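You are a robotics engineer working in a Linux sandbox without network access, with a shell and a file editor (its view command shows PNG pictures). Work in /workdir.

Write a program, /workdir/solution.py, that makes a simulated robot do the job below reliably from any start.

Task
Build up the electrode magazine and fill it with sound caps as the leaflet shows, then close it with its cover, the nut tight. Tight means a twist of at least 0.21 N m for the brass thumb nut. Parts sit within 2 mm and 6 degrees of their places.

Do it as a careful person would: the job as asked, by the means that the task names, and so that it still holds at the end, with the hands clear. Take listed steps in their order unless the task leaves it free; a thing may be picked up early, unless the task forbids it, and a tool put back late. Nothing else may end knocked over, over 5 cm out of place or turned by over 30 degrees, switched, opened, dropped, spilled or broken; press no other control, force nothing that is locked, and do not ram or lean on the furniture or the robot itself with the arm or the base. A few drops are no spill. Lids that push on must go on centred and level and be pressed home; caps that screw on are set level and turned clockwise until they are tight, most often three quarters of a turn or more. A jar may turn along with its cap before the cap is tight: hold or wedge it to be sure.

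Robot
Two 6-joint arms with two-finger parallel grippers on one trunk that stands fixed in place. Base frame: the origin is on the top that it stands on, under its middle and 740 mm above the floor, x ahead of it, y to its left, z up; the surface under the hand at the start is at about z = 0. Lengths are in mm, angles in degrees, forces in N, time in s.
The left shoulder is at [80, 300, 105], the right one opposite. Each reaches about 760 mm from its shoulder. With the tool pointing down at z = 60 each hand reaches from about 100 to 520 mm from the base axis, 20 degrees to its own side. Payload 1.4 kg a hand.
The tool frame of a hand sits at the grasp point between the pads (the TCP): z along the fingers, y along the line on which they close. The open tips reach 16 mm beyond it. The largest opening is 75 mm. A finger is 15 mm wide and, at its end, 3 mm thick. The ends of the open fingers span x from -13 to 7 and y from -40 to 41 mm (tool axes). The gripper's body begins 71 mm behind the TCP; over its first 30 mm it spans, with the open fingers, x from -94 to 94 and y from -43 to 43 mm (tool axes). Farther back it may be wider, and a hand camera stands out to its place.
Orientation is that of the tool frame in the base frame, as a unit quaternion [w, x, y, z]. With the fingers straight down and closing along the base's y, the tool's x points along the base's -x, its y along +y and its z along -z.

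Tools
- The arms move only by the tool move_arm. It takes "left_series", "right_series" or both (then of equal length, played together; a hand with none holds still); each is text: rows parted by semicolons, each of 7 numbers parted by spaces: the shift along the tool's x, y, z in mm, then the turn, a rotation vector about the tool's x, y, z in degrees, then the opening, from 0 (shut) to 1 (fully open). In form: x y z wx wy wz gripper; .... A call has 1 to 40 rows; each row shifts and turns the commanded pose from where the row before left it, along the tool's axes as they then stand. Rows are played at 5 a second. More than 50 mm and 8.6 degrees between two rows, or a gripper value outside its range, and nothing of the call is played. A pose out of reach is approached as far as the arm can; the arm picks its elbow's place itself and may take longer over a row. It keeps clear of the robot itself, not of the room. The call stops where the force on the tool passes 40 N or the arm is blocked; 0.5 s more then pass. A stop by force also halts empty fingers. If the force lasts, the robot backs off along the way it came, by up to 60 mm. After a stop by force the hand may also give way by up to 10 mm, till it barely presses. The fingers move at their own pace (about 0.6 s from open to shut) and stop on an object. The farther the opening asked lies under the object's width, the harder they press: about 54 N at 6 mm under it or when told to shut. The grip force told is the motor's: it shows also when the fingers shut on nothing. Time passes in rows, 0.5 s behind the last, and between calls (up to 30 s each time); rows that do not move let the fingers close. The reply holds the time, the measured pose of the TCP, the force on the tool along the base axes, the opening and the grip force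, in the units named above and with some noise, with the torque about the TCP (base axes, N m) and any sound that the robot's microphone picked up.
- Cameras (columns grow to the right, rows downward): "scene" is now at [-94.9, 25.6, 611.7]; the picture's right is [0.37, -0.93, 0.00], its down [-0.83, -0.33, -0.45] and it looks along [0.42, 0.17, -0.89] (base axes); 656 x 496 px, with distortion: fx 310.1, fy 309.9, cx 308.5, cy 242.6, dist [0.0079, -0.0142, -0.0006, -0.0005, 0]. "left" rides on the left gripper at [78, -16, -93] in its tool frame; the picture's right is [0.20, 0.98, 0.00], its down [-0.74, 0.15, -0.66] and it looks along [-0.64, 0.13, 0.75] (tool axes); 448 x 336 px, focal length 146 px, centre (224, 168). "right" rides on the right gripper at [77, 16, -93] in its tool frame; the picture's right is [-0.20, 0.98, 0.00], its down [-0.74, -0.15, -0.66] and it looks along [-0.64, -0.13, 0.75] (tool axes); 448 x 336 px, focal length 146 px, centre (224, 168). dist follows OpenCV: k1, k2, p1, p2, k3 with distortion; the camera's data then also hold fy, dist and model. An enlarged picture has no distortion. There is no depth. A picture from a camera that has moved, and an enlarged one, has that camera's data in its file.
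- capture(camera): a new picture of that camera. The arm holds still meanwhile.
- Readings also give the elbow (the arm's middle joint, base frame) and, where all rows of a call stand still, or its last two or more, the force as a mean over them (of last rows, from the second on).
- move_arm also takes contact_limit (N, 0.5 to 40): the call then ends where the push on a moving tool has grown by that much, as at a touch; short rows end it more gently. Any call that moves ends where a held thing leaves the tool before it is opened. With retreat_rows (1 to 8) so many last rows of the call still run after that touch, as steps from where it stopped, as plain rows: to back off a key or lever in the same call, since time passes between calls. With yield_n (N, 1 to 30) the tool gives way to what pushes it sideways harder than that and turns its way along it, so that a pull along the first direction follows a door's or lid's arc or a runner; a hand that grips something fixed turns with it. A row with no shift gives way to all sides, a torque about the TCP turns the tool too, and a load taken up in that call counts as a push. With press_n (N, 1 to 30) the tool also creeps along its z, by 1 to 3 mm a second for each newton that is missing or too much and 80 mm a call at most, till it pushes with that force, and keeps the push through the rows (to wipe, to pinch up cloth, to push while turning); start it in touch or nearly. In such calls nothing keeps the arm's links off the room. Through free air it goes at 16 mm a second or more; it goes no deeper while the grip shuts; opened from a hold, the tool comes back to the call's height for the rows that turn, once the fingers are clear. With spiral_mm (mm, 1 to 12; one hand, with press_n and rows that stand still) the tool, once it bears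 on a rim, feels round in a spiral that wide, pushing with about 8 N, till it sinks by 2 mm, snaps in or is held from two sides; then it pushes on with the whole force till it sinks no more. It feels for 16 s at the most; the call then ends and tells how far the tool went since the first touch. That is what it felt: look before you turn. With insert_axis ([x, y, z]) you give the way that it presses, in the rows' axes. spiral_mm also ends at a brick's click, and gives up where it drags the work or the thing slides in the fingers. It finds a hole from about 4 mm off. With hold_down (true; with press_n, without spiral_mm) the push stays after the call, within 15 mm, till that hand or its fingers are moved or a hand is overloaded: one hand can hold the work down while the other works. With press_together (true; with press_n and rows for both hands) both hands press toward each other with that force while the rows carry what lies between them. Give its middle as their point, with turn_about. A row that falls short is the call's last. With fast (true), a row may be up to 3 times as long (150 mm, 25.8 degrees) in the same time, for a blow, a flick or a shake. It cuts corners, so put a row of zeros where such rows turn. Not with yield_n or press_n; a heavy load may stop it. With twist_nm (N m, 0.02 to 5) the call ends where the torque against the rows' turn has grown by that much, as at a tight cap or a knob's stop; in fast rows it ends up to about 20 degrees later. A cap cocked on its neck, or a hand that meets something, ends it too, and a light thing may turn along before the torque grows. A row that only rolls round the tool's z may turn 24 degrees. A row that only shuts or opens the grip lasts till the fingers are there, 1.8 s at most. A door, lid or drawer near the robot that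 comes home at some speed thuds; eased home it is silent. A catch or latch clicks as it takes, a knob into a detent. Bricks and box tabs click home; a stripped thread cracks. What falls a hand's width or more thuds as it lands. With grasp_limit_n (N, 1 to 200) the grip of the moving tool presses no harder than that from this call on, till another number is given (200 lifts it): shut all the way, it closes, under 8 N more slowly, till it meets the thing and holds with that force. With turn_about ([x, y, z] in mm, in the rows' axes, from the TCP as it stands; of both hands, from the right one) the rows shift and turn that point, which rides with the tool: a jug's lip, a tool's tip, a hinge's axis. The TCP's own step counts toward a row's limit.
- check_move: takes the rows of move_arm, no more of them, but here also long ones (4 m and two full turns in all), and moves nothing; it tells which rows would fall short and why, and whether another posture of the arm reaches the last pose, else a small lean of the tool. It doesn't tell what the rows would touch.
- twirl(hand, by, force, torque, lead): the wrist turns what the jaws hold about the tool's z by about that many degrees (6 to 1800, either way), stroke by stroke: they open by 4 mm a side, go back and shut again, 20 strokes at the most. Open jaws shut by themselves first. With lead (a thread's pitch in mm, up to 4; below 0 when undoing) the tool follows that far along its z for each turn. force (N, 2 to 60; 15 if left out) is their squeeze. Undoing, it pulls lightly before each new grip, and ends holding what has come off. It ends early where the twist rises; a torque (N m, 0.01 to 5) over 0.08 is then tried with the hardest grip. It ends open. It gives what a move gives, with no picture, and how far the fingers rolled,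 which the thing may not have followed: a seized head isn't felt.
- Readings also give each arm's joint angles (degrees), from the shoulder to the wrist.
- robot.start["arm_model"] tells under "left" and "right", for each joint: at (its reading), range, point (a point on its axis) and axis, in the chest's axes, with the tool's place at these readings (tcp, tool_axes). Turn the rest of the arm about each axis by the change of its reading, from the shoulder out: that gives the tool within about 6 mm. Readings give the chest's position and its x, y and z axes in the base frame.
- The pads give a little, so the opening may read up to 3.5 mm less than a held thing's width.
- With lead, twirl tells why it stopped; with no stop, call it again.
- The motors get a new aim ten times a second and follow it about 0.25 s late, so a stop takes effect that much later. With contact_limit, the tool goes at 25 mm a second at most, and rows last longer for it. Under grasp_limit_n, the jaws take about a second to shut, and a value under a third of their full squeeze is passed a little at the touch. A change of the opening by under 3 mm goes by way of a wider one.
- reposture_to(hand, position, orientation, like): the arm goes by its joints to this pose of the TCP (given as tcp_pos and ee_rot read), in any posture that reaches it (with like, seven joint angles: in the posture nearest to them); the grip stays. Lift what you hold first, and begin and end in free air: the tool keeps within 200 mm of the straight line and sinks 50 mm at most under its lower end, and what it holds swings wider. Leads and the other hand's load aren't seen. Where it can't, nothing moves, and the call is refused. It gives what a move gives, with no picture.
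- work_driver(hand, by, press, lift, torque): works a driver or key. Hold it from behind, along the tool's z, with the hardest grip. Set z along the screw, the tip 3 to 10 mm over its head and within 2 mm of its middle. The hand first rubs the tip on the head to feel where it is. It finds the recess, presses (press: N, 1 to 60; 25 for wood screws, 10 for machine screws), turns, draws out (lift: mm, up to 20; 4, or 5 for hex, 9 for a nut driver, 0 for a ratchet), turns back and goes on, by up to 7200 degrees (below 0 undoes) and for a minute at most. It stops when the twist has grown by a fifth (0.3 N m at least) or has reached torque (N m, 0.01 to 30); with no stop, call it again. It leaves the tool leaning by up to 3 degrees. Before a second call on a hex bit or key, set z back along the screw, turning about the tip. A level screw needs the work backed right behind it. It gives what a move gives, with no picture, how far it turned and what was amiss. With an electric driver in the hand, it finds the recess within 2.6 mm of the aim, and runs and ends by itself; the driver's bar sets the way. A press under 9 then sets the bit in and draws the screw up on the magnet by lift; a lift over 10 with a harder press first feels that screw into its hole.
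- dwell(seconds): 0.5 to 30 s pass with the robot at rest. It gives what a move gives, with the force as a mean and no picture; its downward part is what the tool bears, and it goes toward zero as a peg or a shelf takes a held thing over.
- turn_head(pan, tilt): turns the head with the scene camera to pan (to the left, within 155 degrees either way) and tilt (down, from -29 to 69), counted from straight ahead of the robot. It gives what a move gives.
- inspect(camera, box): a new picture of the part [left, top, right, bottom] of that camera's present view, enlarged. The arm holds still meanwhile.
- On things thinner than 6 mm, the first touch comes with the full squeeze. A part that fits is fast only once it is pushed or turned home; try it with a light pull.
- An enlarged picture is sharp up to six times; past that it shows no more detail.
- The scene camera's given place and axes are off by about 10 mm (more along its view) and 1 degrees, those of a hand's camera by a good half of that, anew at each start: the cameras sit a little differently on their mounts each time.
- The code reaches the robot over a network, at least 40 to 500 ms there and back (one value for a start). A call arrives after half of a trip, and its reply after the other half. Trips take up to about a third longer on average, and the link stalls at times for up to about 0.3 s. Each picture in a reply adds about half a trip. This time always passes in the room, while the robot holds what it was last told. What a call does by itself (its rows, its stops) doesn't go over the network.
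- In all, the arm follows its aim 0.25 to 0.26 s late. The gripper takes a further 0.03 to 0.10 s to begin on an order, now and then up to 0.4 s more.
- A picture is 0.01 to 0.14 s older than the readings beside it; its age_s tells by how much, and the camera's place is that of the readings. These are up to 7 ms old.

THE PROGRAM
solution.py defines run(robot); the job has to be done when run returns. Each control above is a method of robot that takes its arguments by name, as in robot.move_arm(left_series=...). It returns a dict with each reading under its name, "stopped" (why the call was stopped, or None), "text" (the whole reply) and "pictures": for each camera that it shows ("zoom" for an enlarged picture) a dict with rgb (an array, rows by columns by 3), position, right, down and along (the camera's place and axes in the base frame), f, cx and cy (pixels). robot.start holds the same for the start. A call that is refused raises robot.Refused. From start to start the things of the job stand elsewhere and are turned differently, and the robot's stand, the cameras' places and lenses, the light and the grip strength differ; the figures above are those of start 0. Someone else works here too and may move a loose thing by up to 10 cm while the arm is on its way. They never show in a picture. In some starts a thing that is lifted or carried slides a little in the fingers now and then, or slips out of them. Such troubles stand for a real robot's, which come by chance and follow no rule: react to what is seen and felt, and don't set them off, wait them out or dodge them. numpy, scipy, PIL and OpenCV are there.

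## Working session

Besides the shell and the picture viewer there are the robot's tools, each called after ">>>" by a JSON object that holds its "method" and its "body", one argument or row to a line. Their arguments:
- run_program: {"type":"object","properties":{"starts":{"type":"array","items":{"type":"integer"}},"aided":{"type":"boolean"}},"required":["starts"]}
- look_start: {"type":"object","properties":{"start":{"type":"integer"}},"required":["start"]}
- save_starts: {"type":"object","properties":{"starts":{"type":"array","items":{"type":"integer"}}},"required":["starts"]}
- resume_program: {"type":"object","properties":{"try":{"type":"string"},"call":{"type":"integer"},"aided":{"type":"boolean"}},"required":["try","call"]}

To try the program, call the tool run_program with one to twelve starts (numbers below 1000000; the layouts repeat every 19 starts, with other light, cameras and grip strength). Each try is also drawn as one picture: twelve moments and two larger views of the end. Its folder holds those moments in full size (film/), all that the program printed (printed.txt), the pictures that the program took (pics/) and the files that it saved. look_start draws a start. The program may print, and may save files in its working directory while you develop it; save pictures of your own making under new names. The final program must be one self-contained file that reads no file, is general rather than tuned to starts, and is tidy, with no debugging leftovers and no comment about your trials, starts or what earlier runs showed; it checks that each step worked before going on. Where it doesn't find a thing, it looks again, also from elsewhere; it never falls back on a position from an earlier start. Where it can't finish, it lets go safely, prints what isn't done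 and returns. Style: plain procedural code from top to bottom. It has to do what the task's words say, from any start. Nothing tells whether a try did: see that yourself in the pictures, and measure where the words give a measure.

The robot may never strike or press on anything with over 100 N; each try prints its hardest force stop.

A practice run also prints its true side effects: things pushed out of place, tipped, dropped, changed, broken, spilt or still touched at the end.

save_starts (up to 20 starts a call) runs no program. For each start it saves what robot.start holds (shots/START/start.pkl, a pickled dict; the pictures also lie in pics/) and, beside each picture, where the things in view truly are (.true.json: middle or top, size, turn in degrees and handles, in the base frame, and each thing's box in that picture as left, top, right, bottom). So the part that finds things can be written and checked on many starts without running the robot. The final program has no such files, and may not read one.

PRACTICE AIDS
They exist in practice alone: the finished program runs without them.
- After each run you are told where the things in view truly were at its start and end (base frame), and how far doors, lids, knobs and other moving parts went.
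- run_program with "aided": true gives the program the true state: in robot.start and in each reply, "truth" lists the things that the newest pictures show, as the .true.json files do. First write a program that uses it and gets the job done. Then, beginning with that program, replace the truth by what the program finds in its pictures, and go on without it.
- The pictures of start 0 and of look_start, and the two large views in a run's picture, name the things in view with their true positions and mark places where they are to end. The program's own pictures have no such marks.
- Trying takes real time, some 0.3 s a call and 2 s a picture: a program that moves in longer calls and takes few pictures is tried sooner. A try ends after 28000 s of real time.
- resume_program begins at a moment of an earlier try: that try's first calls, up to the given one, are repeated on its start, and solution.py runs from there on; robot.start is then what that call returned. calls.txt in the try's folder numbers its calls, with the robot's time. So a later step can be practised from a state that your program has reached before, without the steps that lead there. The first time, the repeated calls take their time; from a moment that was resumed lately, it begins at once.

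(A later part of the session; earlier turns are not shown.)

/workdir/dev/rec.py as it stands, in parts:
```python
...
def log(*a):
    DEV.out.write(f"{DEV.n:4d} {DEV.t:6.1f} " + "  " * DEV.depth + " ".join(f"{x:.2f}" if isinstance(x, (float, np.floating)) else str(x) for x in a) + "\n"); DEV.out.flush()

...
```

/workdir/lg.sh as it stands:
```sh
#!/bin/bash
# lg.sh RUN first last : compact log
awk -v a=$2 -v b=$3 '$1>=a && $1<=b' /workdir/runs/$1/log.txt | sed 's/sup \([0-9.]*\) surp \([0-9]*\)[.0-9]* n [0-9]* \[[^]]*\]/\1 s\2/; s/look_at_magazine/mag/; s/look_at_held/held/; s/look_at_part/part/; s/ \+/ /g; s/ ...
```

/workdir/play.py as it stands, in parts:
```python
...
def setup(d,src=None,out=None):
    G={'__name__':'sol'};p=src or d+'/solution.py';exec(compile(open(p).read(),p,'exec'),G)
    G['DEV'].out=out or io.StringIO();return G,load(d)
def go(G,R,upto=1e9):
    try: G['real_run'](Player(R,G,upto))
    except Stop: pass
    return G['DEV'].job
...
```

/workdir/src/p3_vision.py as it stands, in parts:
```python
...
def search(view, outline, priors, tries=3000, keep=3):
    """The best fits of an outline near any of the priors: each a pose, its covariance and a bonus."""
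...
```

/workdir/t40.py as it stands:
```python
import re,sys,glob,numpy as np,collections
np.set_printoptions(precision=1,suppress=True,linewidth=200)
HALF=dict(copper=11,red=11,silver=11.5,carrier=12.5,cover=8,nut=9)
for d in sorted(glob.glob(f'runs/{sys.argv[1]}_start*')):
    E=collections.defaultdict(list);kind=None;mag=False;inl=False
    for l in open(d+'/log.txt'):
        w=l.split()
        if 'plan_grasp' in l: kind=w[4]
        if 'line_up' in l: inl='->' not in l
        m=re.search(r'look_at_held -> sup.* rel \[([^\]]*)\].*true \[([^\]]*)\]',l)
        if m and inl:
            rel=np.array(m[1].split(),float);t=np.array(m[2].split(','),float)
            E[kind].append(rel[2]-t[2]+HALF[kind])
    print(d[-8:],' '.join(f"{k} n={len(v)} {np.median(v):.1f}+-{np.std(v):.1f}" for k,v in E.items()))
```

>>> {"method": "run_program", "body": {
  "starts": [1,4,6,7,8,9,10,12,14,15,17,18],
  "aided": true
}}

```text
start 1: the program ran to its end; ended at 527 s after 336 calls; force stops 0; side effects: none; picture: runs/026_start1/film.png
truly, at the start (base frame, mm): black cap carrier middle [241.0, 49.0, 13.0], turned -177.0 degrees; red end stop middle [394.0, -143.0, 11.0], turned -99.0 degrees; domed copper cap middle [117.0, -147.0, 11.0], turned 77.0 degrees; domed copper cap middle [474.0, -221.0, 11.0], turned -20.0 degrees; pointed silver cap middle [207.0, -603.0, 12.0], turned 123.0 degrees; domed copper cap middle [344.0, -595.0, 11.0], turned -139.0 degrees; pointed silver cap middle [299.0, -588.0, 12.0], turned -36.0 degrees; domed copper cap middle [436.0, -306.0, 11.0], turned -40.0 degrees; domed copper cap middle [425.0, -208.0, 11.0], turned 25.0 degrees; pointed silver cap middle [184.0, -303.0, 8.0], turned -168.0 degrees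; domed copper cap middle [413.0, -258.0, 11.0], turned 64.0 degrees; clear magazine cover middle [317.0, 264.0, 8.0], turned 127.0 degrees; brass thumb nut middle [150.0, -258.0, 9.0], turned -6.0 degrees; burnt welding cap middle [299.0, -353.0, 14.0], turned -90.0 degrees; blue cap tray middle [275.0, -425.0, 5.0], turned -90.0 degrees; burnt welding cap middle [251.0, -449.0, 14.0], turned -90.0 degrees
truly, at the end (base frame, mm): black cap carrier middle [264.0, -190.0, 37.0], turned -90.0 degrees; red end stop middle [394.0, -143.0, 11.0], turned -99.0 degrees; domed copper cap middle [117.0, -147.0, 11.0], turned 77.0 degrees; domed copper cap middle [474.0, -221.0, 11.0], turned -20.0 degrees; pointed silver cap middle [272.0, -248.0, 36.0], turned 152.0 degrees; pointed silver cap middle [320.0, -174.0, 36.0], turned 53.0 degrees; pointed silver cap middle [240.0, -138.0, 36.0], turned 36.0 degrees; domed copper cap middle [436.0, -306.0, 11.0], turned -40.0 degrees; domed copper cap middle [425.0, -208.0, 11.0], turned 25.0 degrees; pointed silver cap middle [184.0, -303.0, 8.0], turned -168.0 degrees; domed copper cap middle [413.0, -258.0, 11.0], turned 64.0 degrees; clear magazine cover middle [317.0, 264.0, 8.0], turned 127.0 degrees; brass thumb nut middle [150.0, -258.0, 9.0], turned -6.0 degrees

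start 4: the program ran to its end; ended at 378 s after 242 calls; force stops 0; side effects: none; picture: runs/026_start4/film.png
truly, at the start (base frame, mm): black cap carrier middle [154.0, -177.0, 13.0], turned -53.0 degrees; red end stop middle [543.0, -406.0, 15.0], turned 6.0 degrees; domed copper cap middle [768.0, -151.0, 11.0], turned -89.0 degrees; domed copper cap middle [512.0, -109.0, 11.0], turned -30.0 degrees; pointed silver cap middle [652.0, -79.0, 12.0], turned 70.0 degrees; domed copper cap middle [546.0, -301.0, 15.0], turned -41.0 degrees; pointed silver cap middle [680.0, -453.0, 12.0], turned -17.0 degrees; pointed silver cap middle [527.0, -483.0, 12.0], turned 65.0 degrees; domed copper cap middle [235.0, -273.0, 11.0], turned -167.0 degrees; domed copper cap middle [277.0, -210.0, 11.0], turned 57.0 degrees; pointed silver cap middle [280.0, -264.0, 12.0], turned 85.0 degrees; domed copper cap middle [325.0, -322.0, 11.0], turned 98.0 degrees; clear magazine cover middle [271.0, 182.0, 8.0], turned 140.0 degrees; brass thumb nut middle [547.0, -29.0, 9.0], turned 165.0 degrees; vacuum flask middle [375.0, 530.0, 127.0], turned -45.0 degrees; leaflet middle [654.0, 219.0, 133.0], turned -45.0 degrees
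truly, at the end (base frame, mm): black cap carrier middle [392.0, -159.0, 37.0], turned -45.0 degrees; domed copper cap middle [768.0, -151.0, 11.0], turned -89.0 degrees; domed copper cap middle [512.0, -109.0, 11.0], turned -30.0 degrees; pointed silver cap middle [438.0, -194.0, 36.0], turned 32.0 degrees; domed copper cap middle [546.0, -301.0, 15.0], turned -41.0 degrees; pointed silver cap middle [443.0, -131.0, 36.0], turned -61.0 degrees; pointed silver cap middle [419.0, -108.0, 36.0], turned 116.0 degrees; domed copper cap middle [235.0, -273.0, 11.0], turned -167.0 degrees; domed copper cap middle [277.0, -210.0, 11.0], turned 57.0 degrees; pointed silver cap middle [338.0, -139.0, 36.0], turned 105.0 degrees; domed copper cap middle [325.0, -322.0, 11.0], turned 98.0 degrees; clear magazine cover middle [271.0, 182.0, 8.0], turned 140.0 degrees; brass thumb nut middle [547.0, -29.0, 9.0], turned 165.0 degrees; white spatter guard middle [-297.0, 424.0, 8.0], turned -45.0 degrees
Not done: the nut is not tight.

start 6: the program ran to its end; ended at 253 s after 230 calls; force stops 0; side effects: none; picture: runs/026_start6/film.png
truly, at the start (base frame, mm): black cap carrier middle [154.0, -169.0, 13.0], turned -7.0 degrees; red end stop middle [684.0, -238.0, 11.0], turned -23.0 degrees; domed copper cap middle [614.0, -107.0, 11.0], turned 96.0 degrees; domed copper cap middle [315.0, -336.0, 11.0], turned 150.0 degrees; pointed silver cap middle [484.0, -88.0, 12.0], turned 84.0 degrees; domed copper cap middle [425.0, -421.0, 11.0], turned -10.0 degrees; pointed silver cap middle [384.0, -304.0, 12.0], turned 6.0 degrees; pointed silver cap middle [538.0, -323.0, 16.0], turned 126.0 degrees; domed copper cap middle [650.0, -161.0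, 11.0], turned 110.0 degrees; domed copper cap middle [511.0, -383.0, 15.0], turned -25.0 degrees; pointed silver cap middle [668.0, -346.0, 16.0], turned 16.0 degrees; domed copper cap middle [473.0, -40.0, 11.0], turned -106.0 degrees; clear magazine cover middle [142.0, 145.0, 8.0], turned -107.0 degrees; brass thumb nut middle [564.0, -66.0, 9.0], turned 159.0 degrees; burnt welding cap middle [532.0, -250.0, 14.0], turned -45.0 degrees; blue cap tray middle [566.0, -318.0, 5.0], turned -45.0 degrees
truly, at the end (base frame, mm): black cap carrier middle [392.0, -159.0, 37.0], turned -45.0 degrees; red end stop middle [684.0, -238.0, 11.0], turned -23.0 degrees; domed copper cap middle [614.0, -107.0, 11.0], turned 96.0 degrees; domed copper cap middle [315.0, -336.0, 11.0], turned 150.0 degrees; pointed silver cap middle [338.0, -139.0, 36.0], turned 87.0 degrees; domed copper cap middle [425.0, -421.0, 11.0], turned -10.0 degrees; pointed silver cap middle [438.0, -194.0, 36.0], turned -29.0 degrees; pointed silver cap middle [420.0, -109.0, 36.0], turned -173.0 degrees; domed copper cap middle [650.0, -161.0, 11.0], turned 110.0 degrees; domed copper cap middle [511.0, -383.0, 15.0], turned -25.0 degrees; pointed silver cap middle [443.0, -132.0, 36.0], turned 16.0 degrees; domed copper cap middle [473.0, -40.0, 11.0], turned -106.0 degrees; clear magazine cover middle [142.0, 145.0, 8.0], turned -107.0 degrees; brass thumb nut middle [564.0, -66.0, 9.0], turned 159.0 degrees
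Not done: the nut is not tight.

start 7: the program ran to its end; ended at 301 s after 289 calls; force stops 0; side effects: none; picture: runs/026_start7/film.png
truly, at the start (base frame, mm): black cap carrier middle [113.0, 148.0, 13.0], turned -132.0 degrees; red end stop middle [555.0, -108.0, 11.0], turned 39.0 degrees; domed copper cap middle [266.0, -342.0, 11.0], turned -19.0 degrees; domed copper cap middle [498.0, -92.0, 11.0], turned 132.0 degrees; pointed silver cap middle [646.0, -167.0, 12.0], turned -129.0 degrees; domed copper cap middle [707.0, -422.0, 11.0], turned -85.0 degrees; pointed silver cap middle [457.0, -266.0, 12.0], turned 30.0 degrees; pointed silver cap middle [287.0, -65.0, 12.0], turned -29.0 degrees; domed copper cap middle [231.0, -148.0, 11.0], turned 153.0 degrees; domed copper cap middle [536.0, -382.0, 15.0], turned 49.0 degrees; pointed silver cap middle [623.0, -349.0, 16.0], turned -13.0 degrees; domed copper cap middle [363.0, -300.0, 11.0], turned 100.0 degrees; clear magazine cover middle [360.0, 109.0, 8.0], turned 4.0 degrees; brass thumb nut middle [520.0, -5.0, 9.0], turned -154.0 degrees; burnt welding cap middle [532.0, -250.0, 14.0], turned -45.0 degrees; blue cap tray middle [566.0, -318.0, 5.0], turned -45.0 degrees
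truly, at the end (base frame, mm): black cap carrier middle [392.0, -159.0, 37.0], turned -45.0 degrees; red end stop middle [555.0, -108.0, 11.0], turned 39.0 degrees; domed copper cap middle [266.0, -342.0, 11.0], turned -19.0 degrees; domed copper cap middle [498.0, -92.0, 11.0], turned 132.0 degrees; pointed silver cap middle [439.0, -194.0, 36.0], turned -125.0 degrees; domed copper cap middle [707.0, -422.0, 11.0], turned -85.0 degrees; pointed silver cap middle [443.0, -132.0, 36.0], turned 36.0 degrees; pointed silver cap middle [338.0, -139.0, 36.0], turned -45.0 degrees; domed copper cap middle [231.0, -148.0, 11.0], turned 153.0 degrees; domed copper cap middle [536.0, -382.0, 15.0], turned 49.0 degrees; pointed silver cap middle [420.0, -109.0, 36.0], turned 21.0 degrees; domed copper cap middle [363.0, -300.0, 11.0], turned 100.0 degrees; clear magazine cover middle [360.0, 109.0, 8.0], turned 4.0 degrees; brass thumb nut middle [520.0, -5.0, 9.0], turned -154.0 degrees
Not done: the nut is not tight.

start 8: the program ran to its end; ended at 412 s after 297 calls; force stops 0; side effects: none; picture: runs/026_start8/film.png
truly, at the start (base frame, mm): black cap carrier middle [195.0, 8.0, 13.0], turned 4.0 degrees; red end stop middle [439.0, -196.0, 11.0], turned -4.0 degrees; domed copper cap middle [474.0, -193.0, 11.0], turned 94.0 degrees; pointed silver cap middle [396.0, -452.0, 16.0], turned -118.0 degrees; domed copper cap middle [499.0, -248.0, 11.0], turned 114.0 degrees; pointed silver cap middle [159.0, -558.0, 12.0], turned -112.0 degrees; pointed silver cap middle [314.0, -117.0, 12.0], turned 62.0 degrees; domed copper cap middle [155.0, -453.0, 11.0], turned 80.0 degrees; domed copper cap middle [210.0, -277.0, 11.0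], turned -121.0 degrees; pointed silver cap middle [458.0, -362.0, 8.0], turned -54.0 degrees; domed copper cap middle [363.0, -556.0, 15.0], turned -130.0 degrees; clear magazine cover middle [452.0, 173.0, 8.0], turned -18.0 degrees; brass thumb nut middle [507.0, -107.0, 9.0], turned -65.0 degrees; burnt welding cap middle [356.0, -416.0, 14.0], turned -86.0 degrees; blue cap tray middle [337.0, -489.0, 5.0], turned -86.0 degrees; burnt welding cap middle [314.0, -515.0, 14.0], turned -86.0 degrees
truly, at the end (base frame, mm): black cap carrier middle [315.0, -240.0, 37.0], turned -91.0 degrees; red end stop middle [439.0, -196.0, 11.0], turned -4.0 degrees; domed copper cap middle [137.0, -338.0, 11.0], turned 159.0 degrees; domed copper cap middle [474.0, -193.0, 11.0], turned 94.0 degrees; pointed silver cap middle [371.0, -224.0, 36.0], turned -80.0 degrees; domed copper cap middle [499.0, -248.0, 11.0], turned 114.0 degrees; pointed silver cap middle [322.0, -298.0, 36.0], turned -44.0 degrees; pointed silver cap middle [291.0, -187.0, 36.0], turned 6.0 degrees; domed copper cap middle [210.0, -277.0, 11.0], turned -121.0 degrees; pointed silver cap middle [458.0, -362.0, 8.0], turned -54.0 degrees; clear magazine cover middle [452.0, 173.0, 8.0], turned -18.0 degrees; brass thumb nut middle [507.0, -107.0, 9.0], turned -65.0 degrees
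Not done: the nut is not tight.

start 9: the program ran to its end; ended at 260 s after 234 calls; force stops 0; side effects: none; picture: runs/026_start9/film.png
truly, at the start (base frame, mm): black cap carrier middle [536.0, 278.0, 13.0], turned -123.0 degrees; red end stop middle [136.0, 178.0, 11.0], turned -98.0 degrees; domed copper cap middle [183.0, 195.0, 11.0], turned -169.0 degrees; domed copper cap middle [544.0, 113.0, 11.0], turned -130.0 degrees; pointed silver cap middle [167.0, -98.0, 16.0], turned -172.0 degrees; domed copper cap middle [464.0, -43.0, 11.0], turned -155.0 degrees; pointed silver cap middle [123.0, -141.0, 12.0], turned -96.0 degrees; pointed silver cap middle [99.0, 131.0, 12.0], turned 58.0 degrees; domed copper cap middle [392.0, -63.0, 11.0], turned -90.0 degrees; domed copper cap middle [219.0, 237.0, 11.0], turned -39.0 degrees; pointed silver cap middle [339.0, -126.0, 12.0], turned 20.0 degrees; domed copper cap middle [260.0, 91.0, 8.0], turned -32.0 degrees; clear magazine cover middle [754.0, 378.0, 8.0], turned -136.0 degrees; brass thumb nut middle [418.0, 21.0, 9.0], turned 126.0 degrees; hand brush middle [297.0, -524.0, 39.0], turned -57.0 degrees; blue cap tray middle [212.0, -35.0, 5.0], turned -135.0 degrees
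truly, at the end (base frame, mm): black cap carrier middle [371.0, 138.0, 37.0], turned -134.0 degrees; red end stop middle [136.0, 178.0, 11.0], turned -98.0 degrees; domed copper cap middle [183.0, 195.0, 11.0], turned -169.0 degrees; domed copper cap middle [544.0, 113.0, 11.0], turned -130.0 degrees; pointed silver cap middle [399.0, 88.0, 36.0], turned -76.0 degrees; domed copper cap middle [464.0, -43.0, 11.0], turned -155.0 degrees; pointed silver cap middle [422.0, 111.0, 36.0], turned -39.0 degrees; pointed silver cap middle [336.0, 92.0, 36.0], turned 69.0 degrees; domed copper cap middle [392.0, -63.0, 11.0], turned -90.0 degrees; domed copper cap middle [219.0, 237.0, 11.0], turned -39.0 degrees; pointed silver cap middle [391.0, 193.0, 36.0], turned 51.0 degrees; domed copper cap middle [260.0, 91.0, 8.0], turned -32.0 degrees; clear magazine cover middle [754.0, 378.0, 8.0], turned -136.0 degrees; brass thumb nut middle [418.0, 21.0, 9.0], turned 126.0 degrees
Not done: the nut is not tight.

start 10: the program ran to its end; ended at 477 s after 368 calls; force stops 0; side effects: none; picture: runs/026_start10/film.png
truly, at the start (base frame, mm): black cap carrier middle [357.0, 370.0, 13.0], turned 37.0 degrees; red end stop middle [378.0, 5.0, 11.0], turned 167.0 degrees; domed copper cap middle [72.0, -151.0, 11.0], turned -85.0 degrees; domed copper cap middle [438.0, 43.0, 11.0], turned 116.0 degrees; pointed silver cap middle [232.0, 259.0, 12.0], turned -140.0 degrees; domed copper cap middle [204.0, -129.0, 15.0], turned 172.0 degrees; pointed silver cap middle [296.0, 277.0, 12.0], turned 94.0 degrees; pointed silver cap middle [332.0, 27.0, 12.0], turned 15.0 degrees; domed copper cap middle [554.0, 99.0, 11.0], turned -92.0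 degrees; domed copper cap middle [401.0, -120.0, 11.0], turned -8.0 degrees; pointed silver cap middle [192.0, 42.0, 16.0], turned 130.0 degrees; domed copper cap middle [484.0, 71.0, 11.0], turned -91.0 degrees; clear magazine cover middle [745.0, 452.0, 8.0], turned 20.0 degrees; brass thumb nut middle [495.0, 234.0, 9.0], turned -174.0 degrees; hand brush middle [297.0, -524.0, 39.0], turned -57.0 degrees; burnt welding cap middle [280.0, -2.0, 14.0], turned -135.0 degrees
truly, at the end (base frame, mm): black cap carrier middle [371.0, 138.0, 37.0], turned -134.0 degrees; red end stop middle [378.0, 5.0, 11.0], turned 167.0 degrees; domed copper cap middle [72.0, -151.0, 11.0], turned -85.0 degrees; domed copper cap middle [438.0, 43.0, 11.0], turned 116.0 degrees; pointed silver cap middle [400.0, 88.0, 36.0], turned 142.0 degrees; domed copper cap middle [204.0, -129.0, 15.0], turned 173.0 degrees; pointed silver cap middle [337.0, 91.0, 36.0], turned 70.0 degrees; pointed silver cap middle [390.0, 193.0, 36.0], turned -44.0 degrees; domed copper cap middle [554.0, 99.0, 11.0], turned -92.0 degrees; domed copper cap middle [401.0, -120.0, 11.0], turned -8.0 degrees; pointed silver cap middle [423.0, 112.0, 36.0], turned -176.0 degrees; domed copper cap middle [484.0, 71.0, 11.0], turned -91.0 degrees; clear magazine cover middle [745.0, 452.0, 8.0], turned 20.0 degrees; brass thumb nut middle [495.0, 234.0, 9.0], turned -174.0 degrees
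Not done: the nut is not tight.

start 12: the program ran to its end; ended at 396 s after 396 calls; force stops 0; side effects: none; picture: runs/026_start12/film.png
truly, at the start (base frame, mm): black cap carrier middle [604.0, 200.0, 13.0], turned -20.0 degrees; red end stop middle [497.0, 72.0, 11.0], turned 117.0 degrees; domed copper cap middle [467.0, 69.0, 8.0], turned -138.0 degrees; domed copper cap middle [311.0, -212.0, 11.0], turned -32.0 degrees; pointed silver cap middle [-19.0, -78.0, 12.0], turned -76.0 degrees; domed copper cap middle [178.0, 250.0, 11.0], turned -142.0 degrees; pointed silver cap middle [252.0, -53.0, 16.0], turned -66.0 degrees; pointed silver cap middle [511.0, -25.0, 12.0], turned -3.0 degrees; domed copper cap middle [235.0, 215.0, 11.0], turned 124.0 degrees; domed copper cap middle [182.0, 156.0, 11.0], turned -133.0 degrees; pointed silver cap middle [407.0, -73.0, 12.0], turned -97.0 degrees; domed copper cap middle [238.0, -164.0, 15.0], turned 146.0 degrees; clear magazine cover middle [711.0, 391.0, 8.0], turned 129.0 degrees; brass thumb nut middle [264.0, 255.0, 9.0], turned 9.0 degrees; hand brush middle [297.0, -524.0, 39.0], turned -57.0 degrees; burnt welding cap middle [302.0, -2.0, 14.0], turned -135.0 degrees
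truly, at the end (base frame, mm): black cap carrier middle [371.0, 138.0, 37.0], turned -135.0 degrees; red end stop middle [497.0, 72.0, 11.0], turned 117.0 degrees; domed copper cap middle [467.0, 69.0, 8.0], turned -138.0 degrees; domed copper cap middle [311.0, -212.0, 11.0], turned -32.0 degrees; pointed silver cap middle [-19.0, -78.0, 12.0], turned -76.0 degrees; domed copper cap middle [178.0, 250.0, 11.0], turned -142.0 degrees; pointed silver cap middle [392.0, 192.0, 36.0], turned -20.0 degrees; pointed silver cap middle [398.0, 87.0, 36.0], turned 16.0 degrees; domed copper cap middle [235.0, 215.0, 11.0], turned 124.0 degrees; domed copper cap middle [182.0, 156.0, 11.0], turned -133.0 degrees; pointed silver cap middle [336.0, 92.0, 36.0], turned -95.0 degrees; domed copper cap middle [238.0, -164.0, 15.0], turned 146.0 degrees; clear magazine cover middle [711.0, 391.0, 8.0], turned 129.0 degrees; brass thumb nut middle [264.0, 255.0, 9.0], turned 9.0 degrees

start 14: the program ran to its end; ended at 282 s after 240 calls; force stops 0; side effects: none; picture: runs/026_start14/film.png
truly, at the start (base frame, mm): black cap carrier middle [377.0, 326.0, 13.0], turned 53.0 degrees; red end stop middle [315.0, -133.0, 11.0], turned -12.0 degrees; domed copper cap middle [172.0, -169.0, 15.0], turned -143.0 degrees; domed copper cap middle [309.0, -207.0, 11.0], turned 154.0 degrees; pointed silver cap middle [142.0, 104.0, 12.0], turned 170.0 degrees; domed copper cap middle [285.0, -258.0, 11.0], turned 4.0 degrees; pointed silver cap middle [461.0, 178.0, 12.0], turned 75.0 degrees; pointed silver cap middle [239.0, 27.0, 12.0], turned -139.0 degrees; domed copper cap middle [267.0, -195.0, 11.0], turned 153.0 degrees; domed copper cap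 middle [12.0, -146.0, 11.0], turned -142.0 degrees; pointed silver cap middle [502.0, 94.0, 12.0], turned 32.0 degrees; domed copper cap middle [153.0, -13.0, 15.0], turned -58.0 degrees; clear magazine cover middle [672.0, 332.0, 8.0], turned -2.0 degrees; brass thumb nut middle [365.0, -45.0, 9.0], turned 11.0 degrees; blue cap tray middle [177.0, -71.0, 5.0], turned -135.0 degrees; burnt welding cap middle [245.0, -37.0, 14.0], turned -135.0 degrees
truly, at the end (base frame, mm): black cap carrier middle [336.0, 103.0, 37.0], turned -135.0 degrees; red end stop middle [315.0, -133.0, 11.0], turned -12.0 degrees; domed copper cap middle [171.0, -170.0, 15.0], turned -142.0 degrees; domed copper cap middle [309.0, -207.0, 11.0], turned 154.0 degrees; pointed silver cap middle [301.0, 56.0, 36.0], turned -168.0 degrees; domed copper cap middle [285.0, -258.0, 11.0], turned 4.0 degrees; pointed silver cap middle [386.0, 75.0, 36.0], turned 47.0 degrees; pointed silver cap middle [356.0, 157.0, 36.0], turned -133.0 degrees; domed copper cap middle [267.0, -195.0, 11.0], turned 153.0 degrees; domed copper cap middle [12.0, -146.0, 11.0], turned -142.0 degrees; pointed silver cap middle [363.0, 52.0, 36.0], turned 53.0 degrees; domed copper cap middle [152.0, -15.0, 15.0], turned -59.0 degrees; clear magazine cover middle [672.0, 332.0, 8.0], turned -2.0 degrees; brass thumb nut middle [365.0, -45.0, 9.0], turned 11.0 degrees
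Not done: the nut is not tight.

start 15: the program ran to its end; ended at 479 s after 334 calls; force stops 0; side effects: none; picture: runs/026_start15/film.png
truly, at the start (base frame, mm): black cap carrier middle [380.0, 367.0, 13.0], turned 94.0 degrees; red end stop middle [147.0, -144.0, 15.0], turned 107.0 degrees; domed copper cap middle [218.0, -115.0, 15.0], turned 94.0 degrees; domed copper cap middle [209.0, 178.0, 11.0], turned -141.0 degrees; pointed silver cap middle [262.0, 254.0, 12.0], turned 141.0 degrees; domed copper cap middle [368.0, -53.0, 11.0], turned 130.0 degrees; pointed silver cap middle [336.0, -98.0, 8.0], turned -143.0 degrees; pointed silver cap middle [293.0, -153.0, 12.0], turned 138.0 degrees; domed copper cap middle [433.0, -92.0, 11.0], turned -112.0 degrees; domed copper cap middle [414.0, -6.0, 11.0], turned 163.0 degrees; pointed silver cap middle [243.0, -218.0, 12.0], turned -15.0 degrees; domed copper cap middle [292.0, -17.0, 11.0], turned -18.0 degrees; clear magazine cover middle [717.0, 379.0, 8.0], turned -162.0 degrees; brass thumb nut middle [471.0, 229.0, 9.0], turned -101.0 degrees; burnt welding cap middle [245.0, -37.0, 14.0], turned -135.0 degrees; hand brush middle [262.0, -559.0, 39.0], turned -57.0 degrees
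truly, at the end (base frame, mm): black cap carrier middle [336.0, 103.0, 37.0], turned -135.0 degrees; red end stop middle [147.0, -144.0, 15.0], turned 107.0 degrees; domed copper cap middle [218.0, -115.0, 15.0], turned 94.0 degrees; domed copper cap middle [209.0, 178.0, 11.0], turned -141.0 degrees; pointed silver cap middle [301.0, 57.0, 36.0], turned 109.0 degrees; domed copper cap middle [368.0, -53.0, 11.0], turned 130.0 degrees; pointed silver cap middle [356.0, 158.0, 36.0], turned 101.0 degrees; pointed silver cap middle [363.0, 52.0, 36.0], turned -175.0 degrees; domed copper cap middle [433.0, -92.0, 11.0], turned -112.0 degrees; domed copper cap middle [414.0, -6.0, 11.0], turned 163.0 degrees; pointed silver cap middle [243.0, -218.0, 12.0], turned -15.0 degrees; domed copper cap middle [292.0, -17.0, 11.0], turned -18.0 degrees; clear magazine cover middle [717.0, 379.0, 8.0], turned -162.0 degrees; brass thumb nut middle [471.0, 229.0, 9.0], turned -101.0 degrees

start 17: the program ran to its end; ended at 216 s after 200 calls; force stops 0; side effects: none; picture: runs/026_start17/film.png
truly, at the start (base frame, mm): black cap carrier middle [520.0, 212.0, 13.0], turned -40.0 degrees; red end stop middle [304.0, -187.0, 11.0], turned -74.0 degrees; domed copper cap middle [131.0, 229.0, 11.0], turned 24.0 degrees; domed copper cap middle [199.0, 156.0, 11.0], turned -130.0 degrees; pointed silver cap middle [214.0, -67.0, 16.0], turned 27.0 degrees; domed copper cap middle [410.0, -36.0, 11.0], turned -157.0 degrees; pointed silver cap middle [178.0, 120.0, 12.0], turned -164.0 degrees; pointed silver cap middle [224.0, -129.0, 16.0], turned 136.0 degrees; domed copper cap middle [311.0, -26.0, 8.0], turned 145.0 degrees; domed copper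 cap middle [382.0, -81.0, 11.0], turned 177.0 degrees; pointed silver cap middle [247.0, -235.0, 12.0], turned 62.0 degrees; domed copper cap middle [136.0, -25.0, 15.0], turned 176.0 degrees; clear magazine cover middle [688.0, 326.0, 8.0], turned 75.0 degrees; brass thumb nut middle [452.0, 9.0, 9.0], turned -35.0 degrees; blue cap tray middle [177.0, -71.0, 5.0], turned -135.0 degrees; burnt welding cap middle [245.0, -37.0, 14.0], turned -135.0 degrees
truly, at the end (base frame, mm): black cap carrier middle [335.0, 103.0, 37.0], turned -136.0 degrees; red end stop middle [304.0, -187.0, 11.0], turned -74.0 degrees; domed copper cap middle [131.0, 229.0, 11.0], turned 24.0 degrees; domed copper cap middle [199.0, 156.0, 11.0], turned -130.0 degrees; pointed silver cap middle [300.0, 57.0, 36.0], turned 99.0 degrees; domed copper cap middle [410.0, -36.0, 11.0], turned -157.0 degrees; pointed silver cap middle [356.0, 157.0, 36.0], turned -107.0 degrees; pointed silver cap middle [363.0, 52.0, 36.0], turned 160.0 degrees; domed copper cap middle [311.0, -26.0, 8.0], turned 145.0 degrees; domed copper cap middle [382.0, -81.0, 11.0], turned 177.0 degrees; pointed silver cap middle [386.0, 74.0, 36.0], turned 103.0 degrees; domed copper cap middle [136.0, -25.0, 15.0], turned 176.0 degrees; clear magazine cover middle [688.0, 326.0, 8.0], turned 75.0 degrees; brass thumb nut middle [452.0, 9.0, 9.0], turned -35.0 degrees
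Not done: the nut is not tight.

start 18: the program ran to its end; ended at 347 s after 291 calls; force stops 0; side effects: none; picture: runs/026_start18/film.png
truly, at the start (base frame, mm): black cap carrier middle [415.0, 375.0, 13.0], turned -13.0 degrees; red end stop middle [178.0, 18.0, 15.0], turned -173.0 degrees; domed copper cap middle [277.0, 83.0, 11.0], turned -12.0 degrees; domed copper cap middle [327.0, -32.0, 15.0], turned 38.0 degrees; pointed silver cap middle [92.0, 58.0, 12.0], turned -180.0 degrees; domed copper cap middle [120.0, 1.0, 15.0], turned -20.0 degrees; pointed silver cap middle [343.0, 14.0, 12.0], turned -66.0 degrees; pointed silver cap middle [383.0, -99.0, 12.0], turned 155.0 degrees; domed copper cap middle [444.0, -1.0, 11.0], turned -26.0 degrees; domed copper cap middle [169.0, -93.0, 15.0], turned -26.0 degrees; pointed silver cap middle [316.0, -130.0, 12.0], turned -148.0 degrees; domed copper cap middle [460.0, -78.0, 11.0], turned 54.0 degrees; clear magazine cover middle [621.0, 233.0, 8.0], turned -29.0 degrees; brass thumb nut middle [476.0, 30.0, 9.0], turned 44.0 degrees; leaflet middle [587.0, -227.0, 133.0], turned -153.0 degrees; burnt welding cap middle [280.0, -2.0, 14.0], turned -135.0 degrees
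truly, at the end (base frame, mm): black cap carrier middle [371.0, 138.0, 37.0], turned -136.0 degrees; red end stop middle [178.0, 18.0, 15.0], turned -173.0 degrees; domed copper cap middle [277.0, 83.0, 11.0], turned -12.0 degrees; domed copper cap middle [327.0, -32.0, 15.0], turned 38.0 degrees; pointed silver cap middle [336.0, 92.0, 36.0], turned 169.0 degrees; domed copper cap middle [120.0, 1.0, 15.0], turned -20.0 degrees; pointed silver cap middle [421.0, 109.0, 36.0], turned -156.0 degrees; pointed silver cap middle [391.0, 192.0, 36.0], turned -167.0 degrees; domed copper cap middle [444.0, -1.0, 11.0], turned -26.0 degrees; domed copper cap middle [169.0, -93.0, 15.0], turned -26.0 degrees; pointed silver cap middle [398.0, 87.0, 36.0], turned -129.0 degrees; domed copper cap middle [460.0, -78.0, 11.0], turned 54.0 degrees; clear magazine cover middle [621.0, 233.0, 8.0], turned -29.0 degrees; brass thumb nut middle [476.0, 30.0, 9.0], turned 44.0 degrees
Not done: the nut is not tight.
```

```bash
cd /workdir; python ev.py 026; python t40.py 026; ls -la dumps; cat d2.log d18.log
```

```text
1 : SURVEY@4 lost-CAR@84 SURVEY@86 CAR moved-sil@185 NOPLAN-sil sil NOPLAN-sil sil NOPLAN-sil sil NOPLAN-sil SURVEY@270 moved-sil@299 NOPLAN-sil SURVEY@301 lost-sil@331 SURVEY@333 capped@336 END n=336 t=525.9 wall=750.01
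4 : SURVEY@4 CAR sil r silx2 r sil END n=242 t=378.2 wall=571.18
6 : SURVEY@4 CAR silx4 END n=230 t=253.3 wall=447.84
7 : SURVEY@4 r CAR NOPLAN-sil sil NOPLAN-sil sil NOPLAN-sil sil NOPLAN-sil SURVEY@221 r sil END n=289 t=300.7 wall=540.88
8 : SURVEY@4 CAR moved-sil@125 NOPLAN-sil sil NOPLAN-sil sil NOPLAN-sil sil NOPLAN-sil SURVEY@215 moved-sil@242 NOPLAN-sil SURVEY@243 moved-sil@269 NOPLAN-sil SURVEY@270 moved-sil@296 NOPLAN-sil skip_silver@296 END n=297 t=411.8 wall=676.97
9 : SURVEY@4 CAR silx4 END n=234 t=259.6 wall=474.19
10 : SURVEY@4 lost-CAR@84 SURVEY@85 SLIP-CAR@156 lost-CAR@156 SURVEY@158 CAR silx4 END n=368 t=477.3 wall=745.12
12 : SURVEY@4 CAR silx2 lost-sil@188 SURVEY@189 sil NOPLAN-sil SURVEY@282 NOPLAN-sil SURVEY@341 NOPLAN-sil SURVEY@368 capped@396 END n=396 t=396.2 wall=750.73
14 : SURVEY@4 CAR silx2 lost-sil@151 SURVEY@152 silx2 END n=240 t=282.4 wall=495.73
15 : SURVEY@4 CAR r silx2 lost-sil@216 SURVEY@218 sil NOPLAN-sil SURVEY@287 capped@334 END n=334 t=478.3 wall=750.33
17 : SURVEY@4 CAR silx4 END n=200 t=215.6 wall=397.29
18 : SURVEY@4 CAR silx3 NOPLAN-sil SURVEY@205 sil END n=291 t=347.0 wall=590.54
6_start1 carrier n=2 0.2+-0.2 silver n=6 0.9+-0.4
_start10 carrier n=2 0.7+-0.1 silver n=8 0.6+-0.3
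_start12 carrier n=2 0.9+-0.0 silver n=6 0.9+-0.4
_start14 carrier n=2 0.4+-0.1 silver n=8 0.3+-0.4
_start15 carrier n=2 0.8+-0.5 silver n=6 0.6+-0.3
_start17 carrier n=2 0.9+-0.2 silver n=8 0.4+-0.4
_start18 carrier n=2 0.6+-0.1 silver n=8 0.6+-0.3
6_start4 carrier n=2 0.6+-0.1 silver n=8 0.5+-0.2
6_start6 carrier n=2 0.5+-0.2 silver n=8 0.6+-0.4
6_start7 carrier n=2 0.4+-0.3 silver n=8 0.6+-0.4
6_start8 carrier n=2 0.3+-0.0 silver n=6 0.8+-0.3
6_start9 carrier n=2 1.2+-0.2 silver n=8 1.1+-0.4
total 230092
drwxr-xr-x  2 agent agent      4096 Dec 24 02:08 .
drwxr-xr-x 12 agent agent      4096 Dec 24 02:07 ..
-rw-r--r--  1 agent agent 150053780 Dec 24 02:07 025_start18.pkl
-rw-r--r--  1 agent agent  85545369 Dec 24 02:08 025_start2.pkl
not done
304
not done
490
```

```bash
cd /workdir; ./lg.sh 026_start10 140 160 230 | cut -c1-260; grep -h "STOPPED" runs/026_*/log.txt | cut -c1-400; echo; ./lg.sh 026_start8 120 127 200;  ./lg.sh 026_start1 180 187 200; ./lg.sh 026_start1 326 333 200; echo; ./lg.sh 026_start14 146 153 200; ./lg.sh 026_start15 210 218 200; ./lg.sh 026_start12 183 189 200; grep -h "NOPLAN\|none$" runs/026_start{7,12,15,18}/log.txt | grep plan_grasp
```

```text
 146 184.8 survey -> True housing [374.4 138.8 0. ] carrier [434 356 13] 1.00; cover [748 454 8] 1.00; copper [ 75 -151 11] 0.82; copper [ 405 -118 11] 0.81; copper [ 207 -128 15] 0.81; copper [557 101 11] 0.80; copper [488 73 11]
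 146 184.8 plan_grasp -> carrier [433.7 355.5 12.5] lean 0.00 left tilt 8.00 q [ 10.5 27.3 92.4 65.6 -7.1 -105.2]
 146 184.8 pick left
 150 196.1 part -> 0.82 s1 carrier [435. 355.7 12.5] lean 0.00 true [432, 354, 13] tilt 0
 151 198.4 move_tool -> True [30 16] miss [ 1.5 -1.6 1. ]
 152 198.4 part -> 0.82 s0 carrier [434.4 355.6 12.5] lean 0.00 true [432, 354, 13] tilt 0
 153 200.6 move_tool -> True [8 0] miss [ 1. 0.7 -0.6]
 154 200.6 part -> 0.81 s0 carrier [434.5 356.3 12.5] lean 0.00 true [432, 354, 13] tilt 0
 156 204.9 STOPPED move_arm stopped in row 7 (left hand): the held thing left the tool; the commanded pose is now the measured one [-0.1, -0.4, 0.1] [0.1, 0.3, -0.2]
 156 204.9 move_tool -> False [12 45] miss [-0.2 -0.1 2.6]
 156 204.9 pick -> lost
 158 214.2 survey
 156  204.9   STOPPED move_arm stopped in row 7 (left hand): the held thing left the tool; the commanded pose is now the measured one [-0.1, -0.4, 0.1] [0.1, 0.3, -0.2]

 121 168.6 move_tool -> True [12 25 45] miss [-1.6 -0.5 -0.1]
 121 168.6 let_go -> True
 121 168.6 seat_part -> True
 121 168.6 plan_grasp -> silver [ 462.2 -358.2 8.3] lean 70.80 right tilt 15.00 q [ 1.9 44.7 71.2 71.7 13.9 -52.2]
 121 168.6 pick right
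 125 173.9 part -> 0.32 s1 silver [ 460.5 -361.1 8.9] lean 93.60 true [458, -362, 8] tilt 90
 125 173.9 pick -> moved
 125 173.9 plan_grasp -> silver [ 460.5 -361.1 8.9] lean 93.60 none
 125 173.9 plan_grasp -> silver [ 400.6 -448.1 15. ] lean 0.00 right tilt 16.00 q [-24. 17.6 106. 39.4 2. 1.9]
 125 173.9 pick right
 181 281.6 mag -> 0.72 s4
 181 281.6 calibrate -> True zero [ 0. 0.6 0.6 0.9 -1.1 0.5] base [ 2.4 8.3 2.6 0.2 -0.9 0.9] mount [ 0.7 0.5 -0.6 -0.7 0.2 0. ]
 181 281.6 plan_grasp -> silver [ 194.6 -291.7 8.4] lean 88.60 left tilt 50.00 q [-78.8 46. 75. 6.8 0.4 -2.4]
 181 281.6 pick left
 185 287.2 part -> 0.38 s5 silver [ 196.1 -297.1 8.6] lean 97.10 true [184, -303, 8] tilt 90
 185 287.2 pick -> moved
 185 287.2 plan_grasp -> silver [ 196.1 -297.1 8.6] lean 97.10 none
 185 287.2 plan_grasp -> silver [ 210.8 -443.1 15. ] lean 0.00 right tilt 16.00 q [-52.5 -18.8 140.8 43.2 -11.2 -45.6]
 187 299.1 pick right
 326 498.6 survey -> True housing [ 273.1 -177.7 -0. ] cover [310 278 8] 1.00; copper [ 483 -202 11] 0.80; copper [ 447 -288 11] 0.80; copper [ 422 -241 11] 0.80; copper [ 123 -139 11] 0.80; copper [ 
 326 498.6 plan_grasp -> silver [ 194.8 -293.1 8.4] lean 88.80 left tilt 50.00 q [-78.7 46.2 74.4 7. 0.3 -2.5]
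 326 498.6 pick left
 331 512.0 part -> none silver [ 194.8 -293.1 8.4] lean 88.80 true [184, -303, 8] tilt 90
 331 512.0 pick -> lost
 333 523.7 survey

 146 173.2 move_tool -> True [12 25 45] miss [ 0.7 0.4 -1.2]
 146 173.2 let_go -> True
 147 173.2 is_in_ring -> 0.70 s6 true [301, 56, 36] tilt 0
 147 173.2 seat_part -> True
 147 173.2 plan_grasp -> silver [501.6 87.5 11. ] lean 0.00 left tilt 24.00 q [-25.4 39. 76.1 43. -2.2 -2.6]
 147 173.2 pick left
 151 176.8 part -> none silver [501.6 87.5 11. ] lean 0.00 true [438, 38, 12] tilt 0
 151 176.8 pick -> lost
 152 185.1 survey
 210 318.6 part -> 0.68 s0 silver [ 292.9 -155.8 10.9] lean 0.00 true [293, -153, 12] tilt 0
 211 320.9 move_tool -> True [0] miss [ 0.7 -2.4 3.7]
 212 320.9 part -> 0.64 s6 silver [ 293.3 -156.2 11.1] lean 0.00 true [293, -153, 12] tilt 0
 213 323.1 move_tool -> True [0] miss [-2.6 4.4 -5.7]
 214 323.1 part -> 0.61 s1 silver [ 292.8 -155.8 11. ] lean 0.00 true [293, -153, 12] tilt 0
 216 327.2 move_tool -> True [12 45] miss [ 1. -1.2 -1.5]
 216 327.2 pick -> lost
 218 337.2 survey
 183 197.0 move_tool -> True [12 25 45] miss [-0.8 0.8 -1.8]
 183 197.0 let_go -> True
 184 197.0 is_in_ring -> 0.75 s4 true [336, 92, 36] tilt 0
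 184 197.0 seat_part -> True
 184 197.0 plan_grasp -> silver [511.7 -15.6 11. ] lean 0.00 left tilt 31.00 q [-35.9 46.8 63.8 37.1 3.4 8. ]
 184 197.0 pick left
 188 200.5 part -> none silver [511.7 -15.6 11. ] lean 0.00 true [559, 17, 12] tilt 0
 188 200.5 pick -> lost
 189 209.2 survey
 128  136.8 plan_grasp -> silver [ 448.6 -271.8    8.6] lean 98.30 none
 156  160.5 plan_grasp -> silver [ 448.6 -271.8    8.6] lean 98.30 none
 184  187.0 plan_grasp -> silver [ 448.6 -271.8    8.6] lean 98.30 none
 220  220.8 plan_grasp -> silver [ 448.6 -271.8    8.6] lean 98.30 none
 281  298.0 plan_grasp -> silver [-18.3 -75.9  11. ] lean 0.00 none
 341  354.8 plan_grasp -> silver [-18.6 -76.1  11. ] lean 0.00 none
 368  374.5 plan_grasp -> silver [-18.8 -75.5  11. ] lean 0.00 none
 286  419.6 plan_grasp -> silver [ 792.4 -287.9    8.2] lean 74.40 none
 204  237.8 plan_grasp -> silver [ 601.2 -407.3    8.6] lean 76.90 none
```

```bash
cd /workdir; grep -h "is_in_ring" runs/026_*/log.txt | awk '{print $6}' | sort -n | tr '\n' ' '; echo; grep -h "look_at_magazine -> none" runs/026_*/log.txt | wc -l; grep -h "look_at_part -> none" runs/026_*/log.txt | cut -c1-150; grep -h "look_at_part -> sup" runs/026_*/log.txt | grep silver | awk '{print $6}' | sort -n | head -40 | tr '\n' ' '; for s in 1 7 8 12 14 15 18; do grep -h "survey ->" runs/026_start$s/log.txt | sed 's/copper [^;]*;//g; s/ \+/ /g' | cut -c1-420; echo; done
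```

```text
0.41 0.46 0.46 0.46 0.50 0.52 0.54 0.56 0.58 0.59 0.60 0.61 0.63 0.64 0.65 0.65 0.65 0.66 0.66 0.66 0.67 0.67 0.69 0.69 0.70 0.70 0.70 0.70 0.71 0.72 0.72 0.73 0.74 0.74 0.74 0.74 0.74 0.75 0.75 0.75 0.76 0.76 0.76 0.79 
0
  84  124.4   look_at_part -> none carrier [239.9  60.7  12.5] lean 0.00 true [328.0, 56.0, 13.0] tilt 0
 331  512.0   look_at_part -> none silver [ 194.8 -293.1    8.4] lean 88.80 true [184.0, -303.0, 8.0] tilt 90
  84  111.6   look_at_part -> none carrier [359.2 370.8  12.5] lean 0.00 true [432.0, 354.0, 13.0] tilt 0
 188  200.5   look_at_part -> none silver [511.7 -15.6  11. ] lean 0.00 true [559.0, 17.0, 12.0] tilt 0
 151  176.8   look_at_part -> none silver [501.6  87.5  11. ] lean 0.00 true [438.0, 38.0, 12.0] tilt 0
0.26 0.28 0.29 0.31 0.32 0.32 0.35 0.35 0.36 0.37 0.37 0.37 0.37 0.38 0.38 0.38 0.38 0.38 0.38 0.38 0.39 0.39 0.39 0.40 0.40 0.41 0.41 0.41 0.42 0.42 0.42 0.42 0.43 0.43 0.44 0.44 0.44 0.44 0.44 0.44  61 80.8 survey -> True housing [ 273.1 -177.7 -0. ] carrier [240 61 13] 1.00; cover [311 278 8] 1.00; red [ 400 -127 11] 0.69; silver [ 194 -293 8] L 0.67; nut [ 159 -249 9] 0.64; silver [ 318 -574 11] 0.63; silver [ 226 -591 11] 0.61; burnt [ 310 -339 15] 0.56; burnt [ 265 -436 15] 0.54; silver [ 210 -443 15] 0.49
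 132 188.4 survey -> True housing [ 273.1 -177.7 -0. ] carrier [327 71 13] 1.00; cover [310 279 8] 1.00; red [ 399 -126 11] 0.68; silver [ 195 -292 8] L 0.67; nut [ 160 -248 9] 0.66; silver [ 318 -574 11] 0.65; silver [ 227 -591 11] 0.64; burnt [ 265 -436 15] 0.58; burnt [ 310 -338 15] 0.53; silver [ 211 -443 15] 0.46
 294 445.9 survey -> True housing [ 273.1 -177.7 -0. ] cover [310 279 8] 1.00; red [ 400 -126 11] 0.67; silver [ 195 -293 8] L 0.67; nut [ 160 -249 9] 0.62; burnt [ 266 -436 15] 0.54; burnt [ 311 -338 15] 0.54
 326 498.6 survey -> True housing [ 273.1 -177.7 -0. ] cover [310 278 8] 1.00; red [ 400 -126 11] 0.69; silver [ 195 -293 8] L 0.66; nut [ 159 -249 9] 0.65; burnt [ 311 -338 15] 0.55; burnt [ 265 -436 15] 0.54

 56 55.1 survey -> True housing [ 391. -168.4 0. ] carrier [114 143 13] 1.00; cover [361 100 8] 1.00; nut [519 -16 9] 0.77; red [ 553 -119 11] 0.75; silver [ 616 -360 15] 0.71; silver [ 642 -179 11] 0.71; silver [285 -73 11] 0.69; burnt [ 559 -363 15] 0.54; burnt [ 527 -261 15] 0.52; silver [ 449 -272 9] L 0.45
 246 244.3 survey -> True housing [ 391. -168.4 0. ] cover [361 101 8] 1.00; nut [519 -15 9] 0.76; red [ 553 -119 11] 0.74; silver [ 453 -274 9] L 0.58; burnt [ 560 -363 15] 0.54; burnt [ 527 -260 15] 0.54

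 68 91.9 survey -> True housing [ 319.4 -237.3 0. ] carrier [196 10 13] 1.00; cover [454 177 8] 1.00; nut [ 510 -102 9] 0.79; silver [ 462 -358 8] L 0.67; red [ 444 -192 11] 0.66; silver [ 401 -448 15] 0.60; silver [ 316 -113 11] 0.55; burnt [ 361 -412 15] 0.54; burnt [ 319 -511 15] 0.52; silver [ 165 -556 11] 0.50
 238 310.5 survey -> True housing [ 319.4 -237.3 0. ] cover [453 177 8] 1.00; nut [ 510 -102 9] 0.78; red [ 443 -192 11] 0.64; silver [ 462 -358 8] L 0.64; burnt [ 361 -411 15] 0.54; burnt [ 319 -511 15] 0.52
 265 348.9 survey -> True housing [ 319.4 -237.3 0. ] cover [453 177 8] 1.00; nut [ 510 -102 9] 0.77; red [ 443 -192 11] 0.66; silver [ 462 -358 8] L 0.62; burnt [ 360 -411 15] 0.55; burnt [ 319 -511 15] 0.53
 292 386.8 survey -> True housing [ 319.4 -237.3 0. ] cover [453 177 8] 1.00; nut [ 510 -102 9] 0.77; red [ 443 -192 11] 0.66; silver [ 462 -358 8] L 0.63; burnt [ 361 -411 15] 0.54; burnt [ 319 -510 15] 0.53

 68 71.8 survey -> True housing [369.2 145.7 -0. ] carrier [600 212 13] 1.00; cover [705 404 8] 1.00; nut [259 262 9] 0.67; red [498 83 11] 0.66; burnt [303 5 15] 0.58; burnt [201 -31 15] 0.57; silver [252 -46 15] 0.54; silver [-19 -76 11] 0.52; silver [512 -16 11] 0.50; silver [408 -65 11] 0.45
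 249 257.1 survey -> True housing [369.2 145.7 -0. ] cover [705 404 8] 1.00; red [498 83 11] 0.66; nut [259 262 9] 0.65; burnt [302 5 15] 0.64; burnt [201 -31 15] 0.57; silver [559 28 11] 0.56; silver [-18 -76 11] 0.48
 341 354.8 survey -> True housing [369.2 145.7 -0. ] cover [705 405 8] 1.00; nut [259 263 9] 0.68; red [498 83 11] 0.66; burnt [201 -31 15] 0.58; burnt [303 5 15] 0.57; silver [-19 -76 11] 0.48
 368 374.5 survey -> True housing [369.2 145.7 -0. ] cover [704 405 8] 1.00; nut [259 263 9] 0.66; red [497 83 11] 0.66; burnt [302 5 15] 0.57; burnt [201 -31 15] 0.55; silver [-19 -76 11] 0.52

 32 37.9 survey -> True housing [336.6 96.8 -0. ] carrier [379 320 13] 1.00; cover [674 323 8] 1.00; nut [364 -52 9] 0.75; silver [142 100 11] 0.72; red [ 313 -139 11] 0.67; silver [502 87 11] 0.59; silver [238 22 11] 0.58; burnt [244 -42 15] 0.58; silver [461 171 11] 0.56; burnt [141 -75 15] 0.51
 178 205.8 survey -> True housing [336.6 96.8 -0. ] cover [675 324 8] 1.00; nut [364 -52 9] 0.77; red [ 313 -139 11] 0.68; silver [438 31 11] 0.60; burnt [243 -43 15] 0.58; silver [462 172 11] 0.56; burnt [141 -75 15] 0.51

 60 78.9 survey -> True housing [339.6 97.3 0. ] carrier [385 362 13] 1.00; cover [724 371 8] 1.00; nut [476 223 9] 0.77; silver [ 335 -102 9] L 0.65; red [ 148 -147 15] 0.64; silver [266 250 11] 0.63; burnt [247 -41 15] 0.54; burnt [144 -74 15] 0.52; silver [ 293 -157 11] 0.52; silver [ 793 -289 9] L 0.47; silver [ 242 -222 11] 0.46
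 261 380.4 survey -> True housing [339.6 97.3 0. ] cover [724 372 8] 1.00; nut [477 224 9] 0.77; red [ 148 -147 15] 0.63; burnt [247 -40 15] 0.62; burnt [145 -74 15] 0.56; silver [ 294 -157 11] 0.51; silver [ 792 -288 8] L 0.45
 332 475.6 survey -> True housing [339.6 97.3 0. ] cover [724 372 8] 1.00; nut [477 224 9] 0.78; red [ 148 -147 15] 0.64; burnt [247 -41 15] 0.57; burnt [145 -74 15] 0.54; silver [ 243 -222 11] 0.44

 62 69.1 survey -> True housing [371. 139.5 -0. ] carrier [414 377 13] 1.00; cover [620 235 8] 1.00; nut [476 32 9] 0.72; red [178 20 15] 0.65; silver [91 60 11] 0.65; burnt [280 0 15] 0.58; burnt [178 -34 15] 0.55; silver [382 -96 11] 0.48; silver [ 315 -128 11] 0.47; silver [ 601 -407 9] L 0.42
 264 302.7 survey -> True housing [371. 139.5 -0. ] cover [620 235 8] 1.00; nut [476 33 9] 0.75; red [178 20 15] 0.66; burnt [280 0 15] 0.56; burnt [178 -34 15] 0.55; silver [343 16 11] 0.43
```

```bash
cd /workdir; cat > state.py <<'E'
"""state.py RUN upto : replay and pickle the job as it was at the last plan_grasp -> /tmp/RUN_upto.pkl"""
import os
os.environ['OMP_NUM_THREADS']='1';os.environ['OPENBLAS_NUM_THREADS']='1'
from play import *
cv2.setNumThreads(1)
run,upto=sys.argv[1],int(sys.argv[2]);G,R=setup('/workdir/runs/'+run);job=go(G,R,upto)
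job.robot=job.wides=None;pickle.dump(job,open(f'/tmp/{run}_{upto}.pkl','wb'))
E
(python state.py 026_start8 125; python state.py 026_start1 185) & (python state.py 026_start12 68; python state.py 026_start7 128) ; wait; ls /tmp/026*; cat > t41.py <<'E'
import re,sys,glob,numpy as np
np.set_printoptions(precision=1,suppress=True,linewidth=200)
M=[]
for d in sorted(glob.glob(f'runs/{sys.argv[1]}_start*')):
    inp=False
    for l in open(d+'/log.txt'):
        if re.search(r' pick (left|right)',l): inp=True;cur=[]
        m=re.search(r'move_tool -> True \[([^\]]*)\] miss \[([^\]]*)\]',l)
        if m and inp and not m[1].startswith('12'): cur.append(np.array(m[2].split(),float))
        if 'pick ->' in l:
            inp=False
            if cur: M.append([len(cur),*cur[0],*cur[-1]])
M=np.array(M);print(len(M),np.bincount(M[:,0].astype(int)),M.mean(0),M.std(0),np.abs(M).max(0))
E
python t41.py 026
```

```text
/tmp/026_start12_68.pkl
/tmp/026_start1_185.pkl
/tmp/026_start7_128.pkl
/tmp/026_start8_125.pkl
63 [ 0  0 43 10 10] [ 2.5  0.  -0.   0.6  0.2  0.   0.3] [0.8 1.4 1.2 2.7 0.9 0.9 1.2] [ 4.   4.5  3.6 11.8  2.6  4.4  5.7]
```

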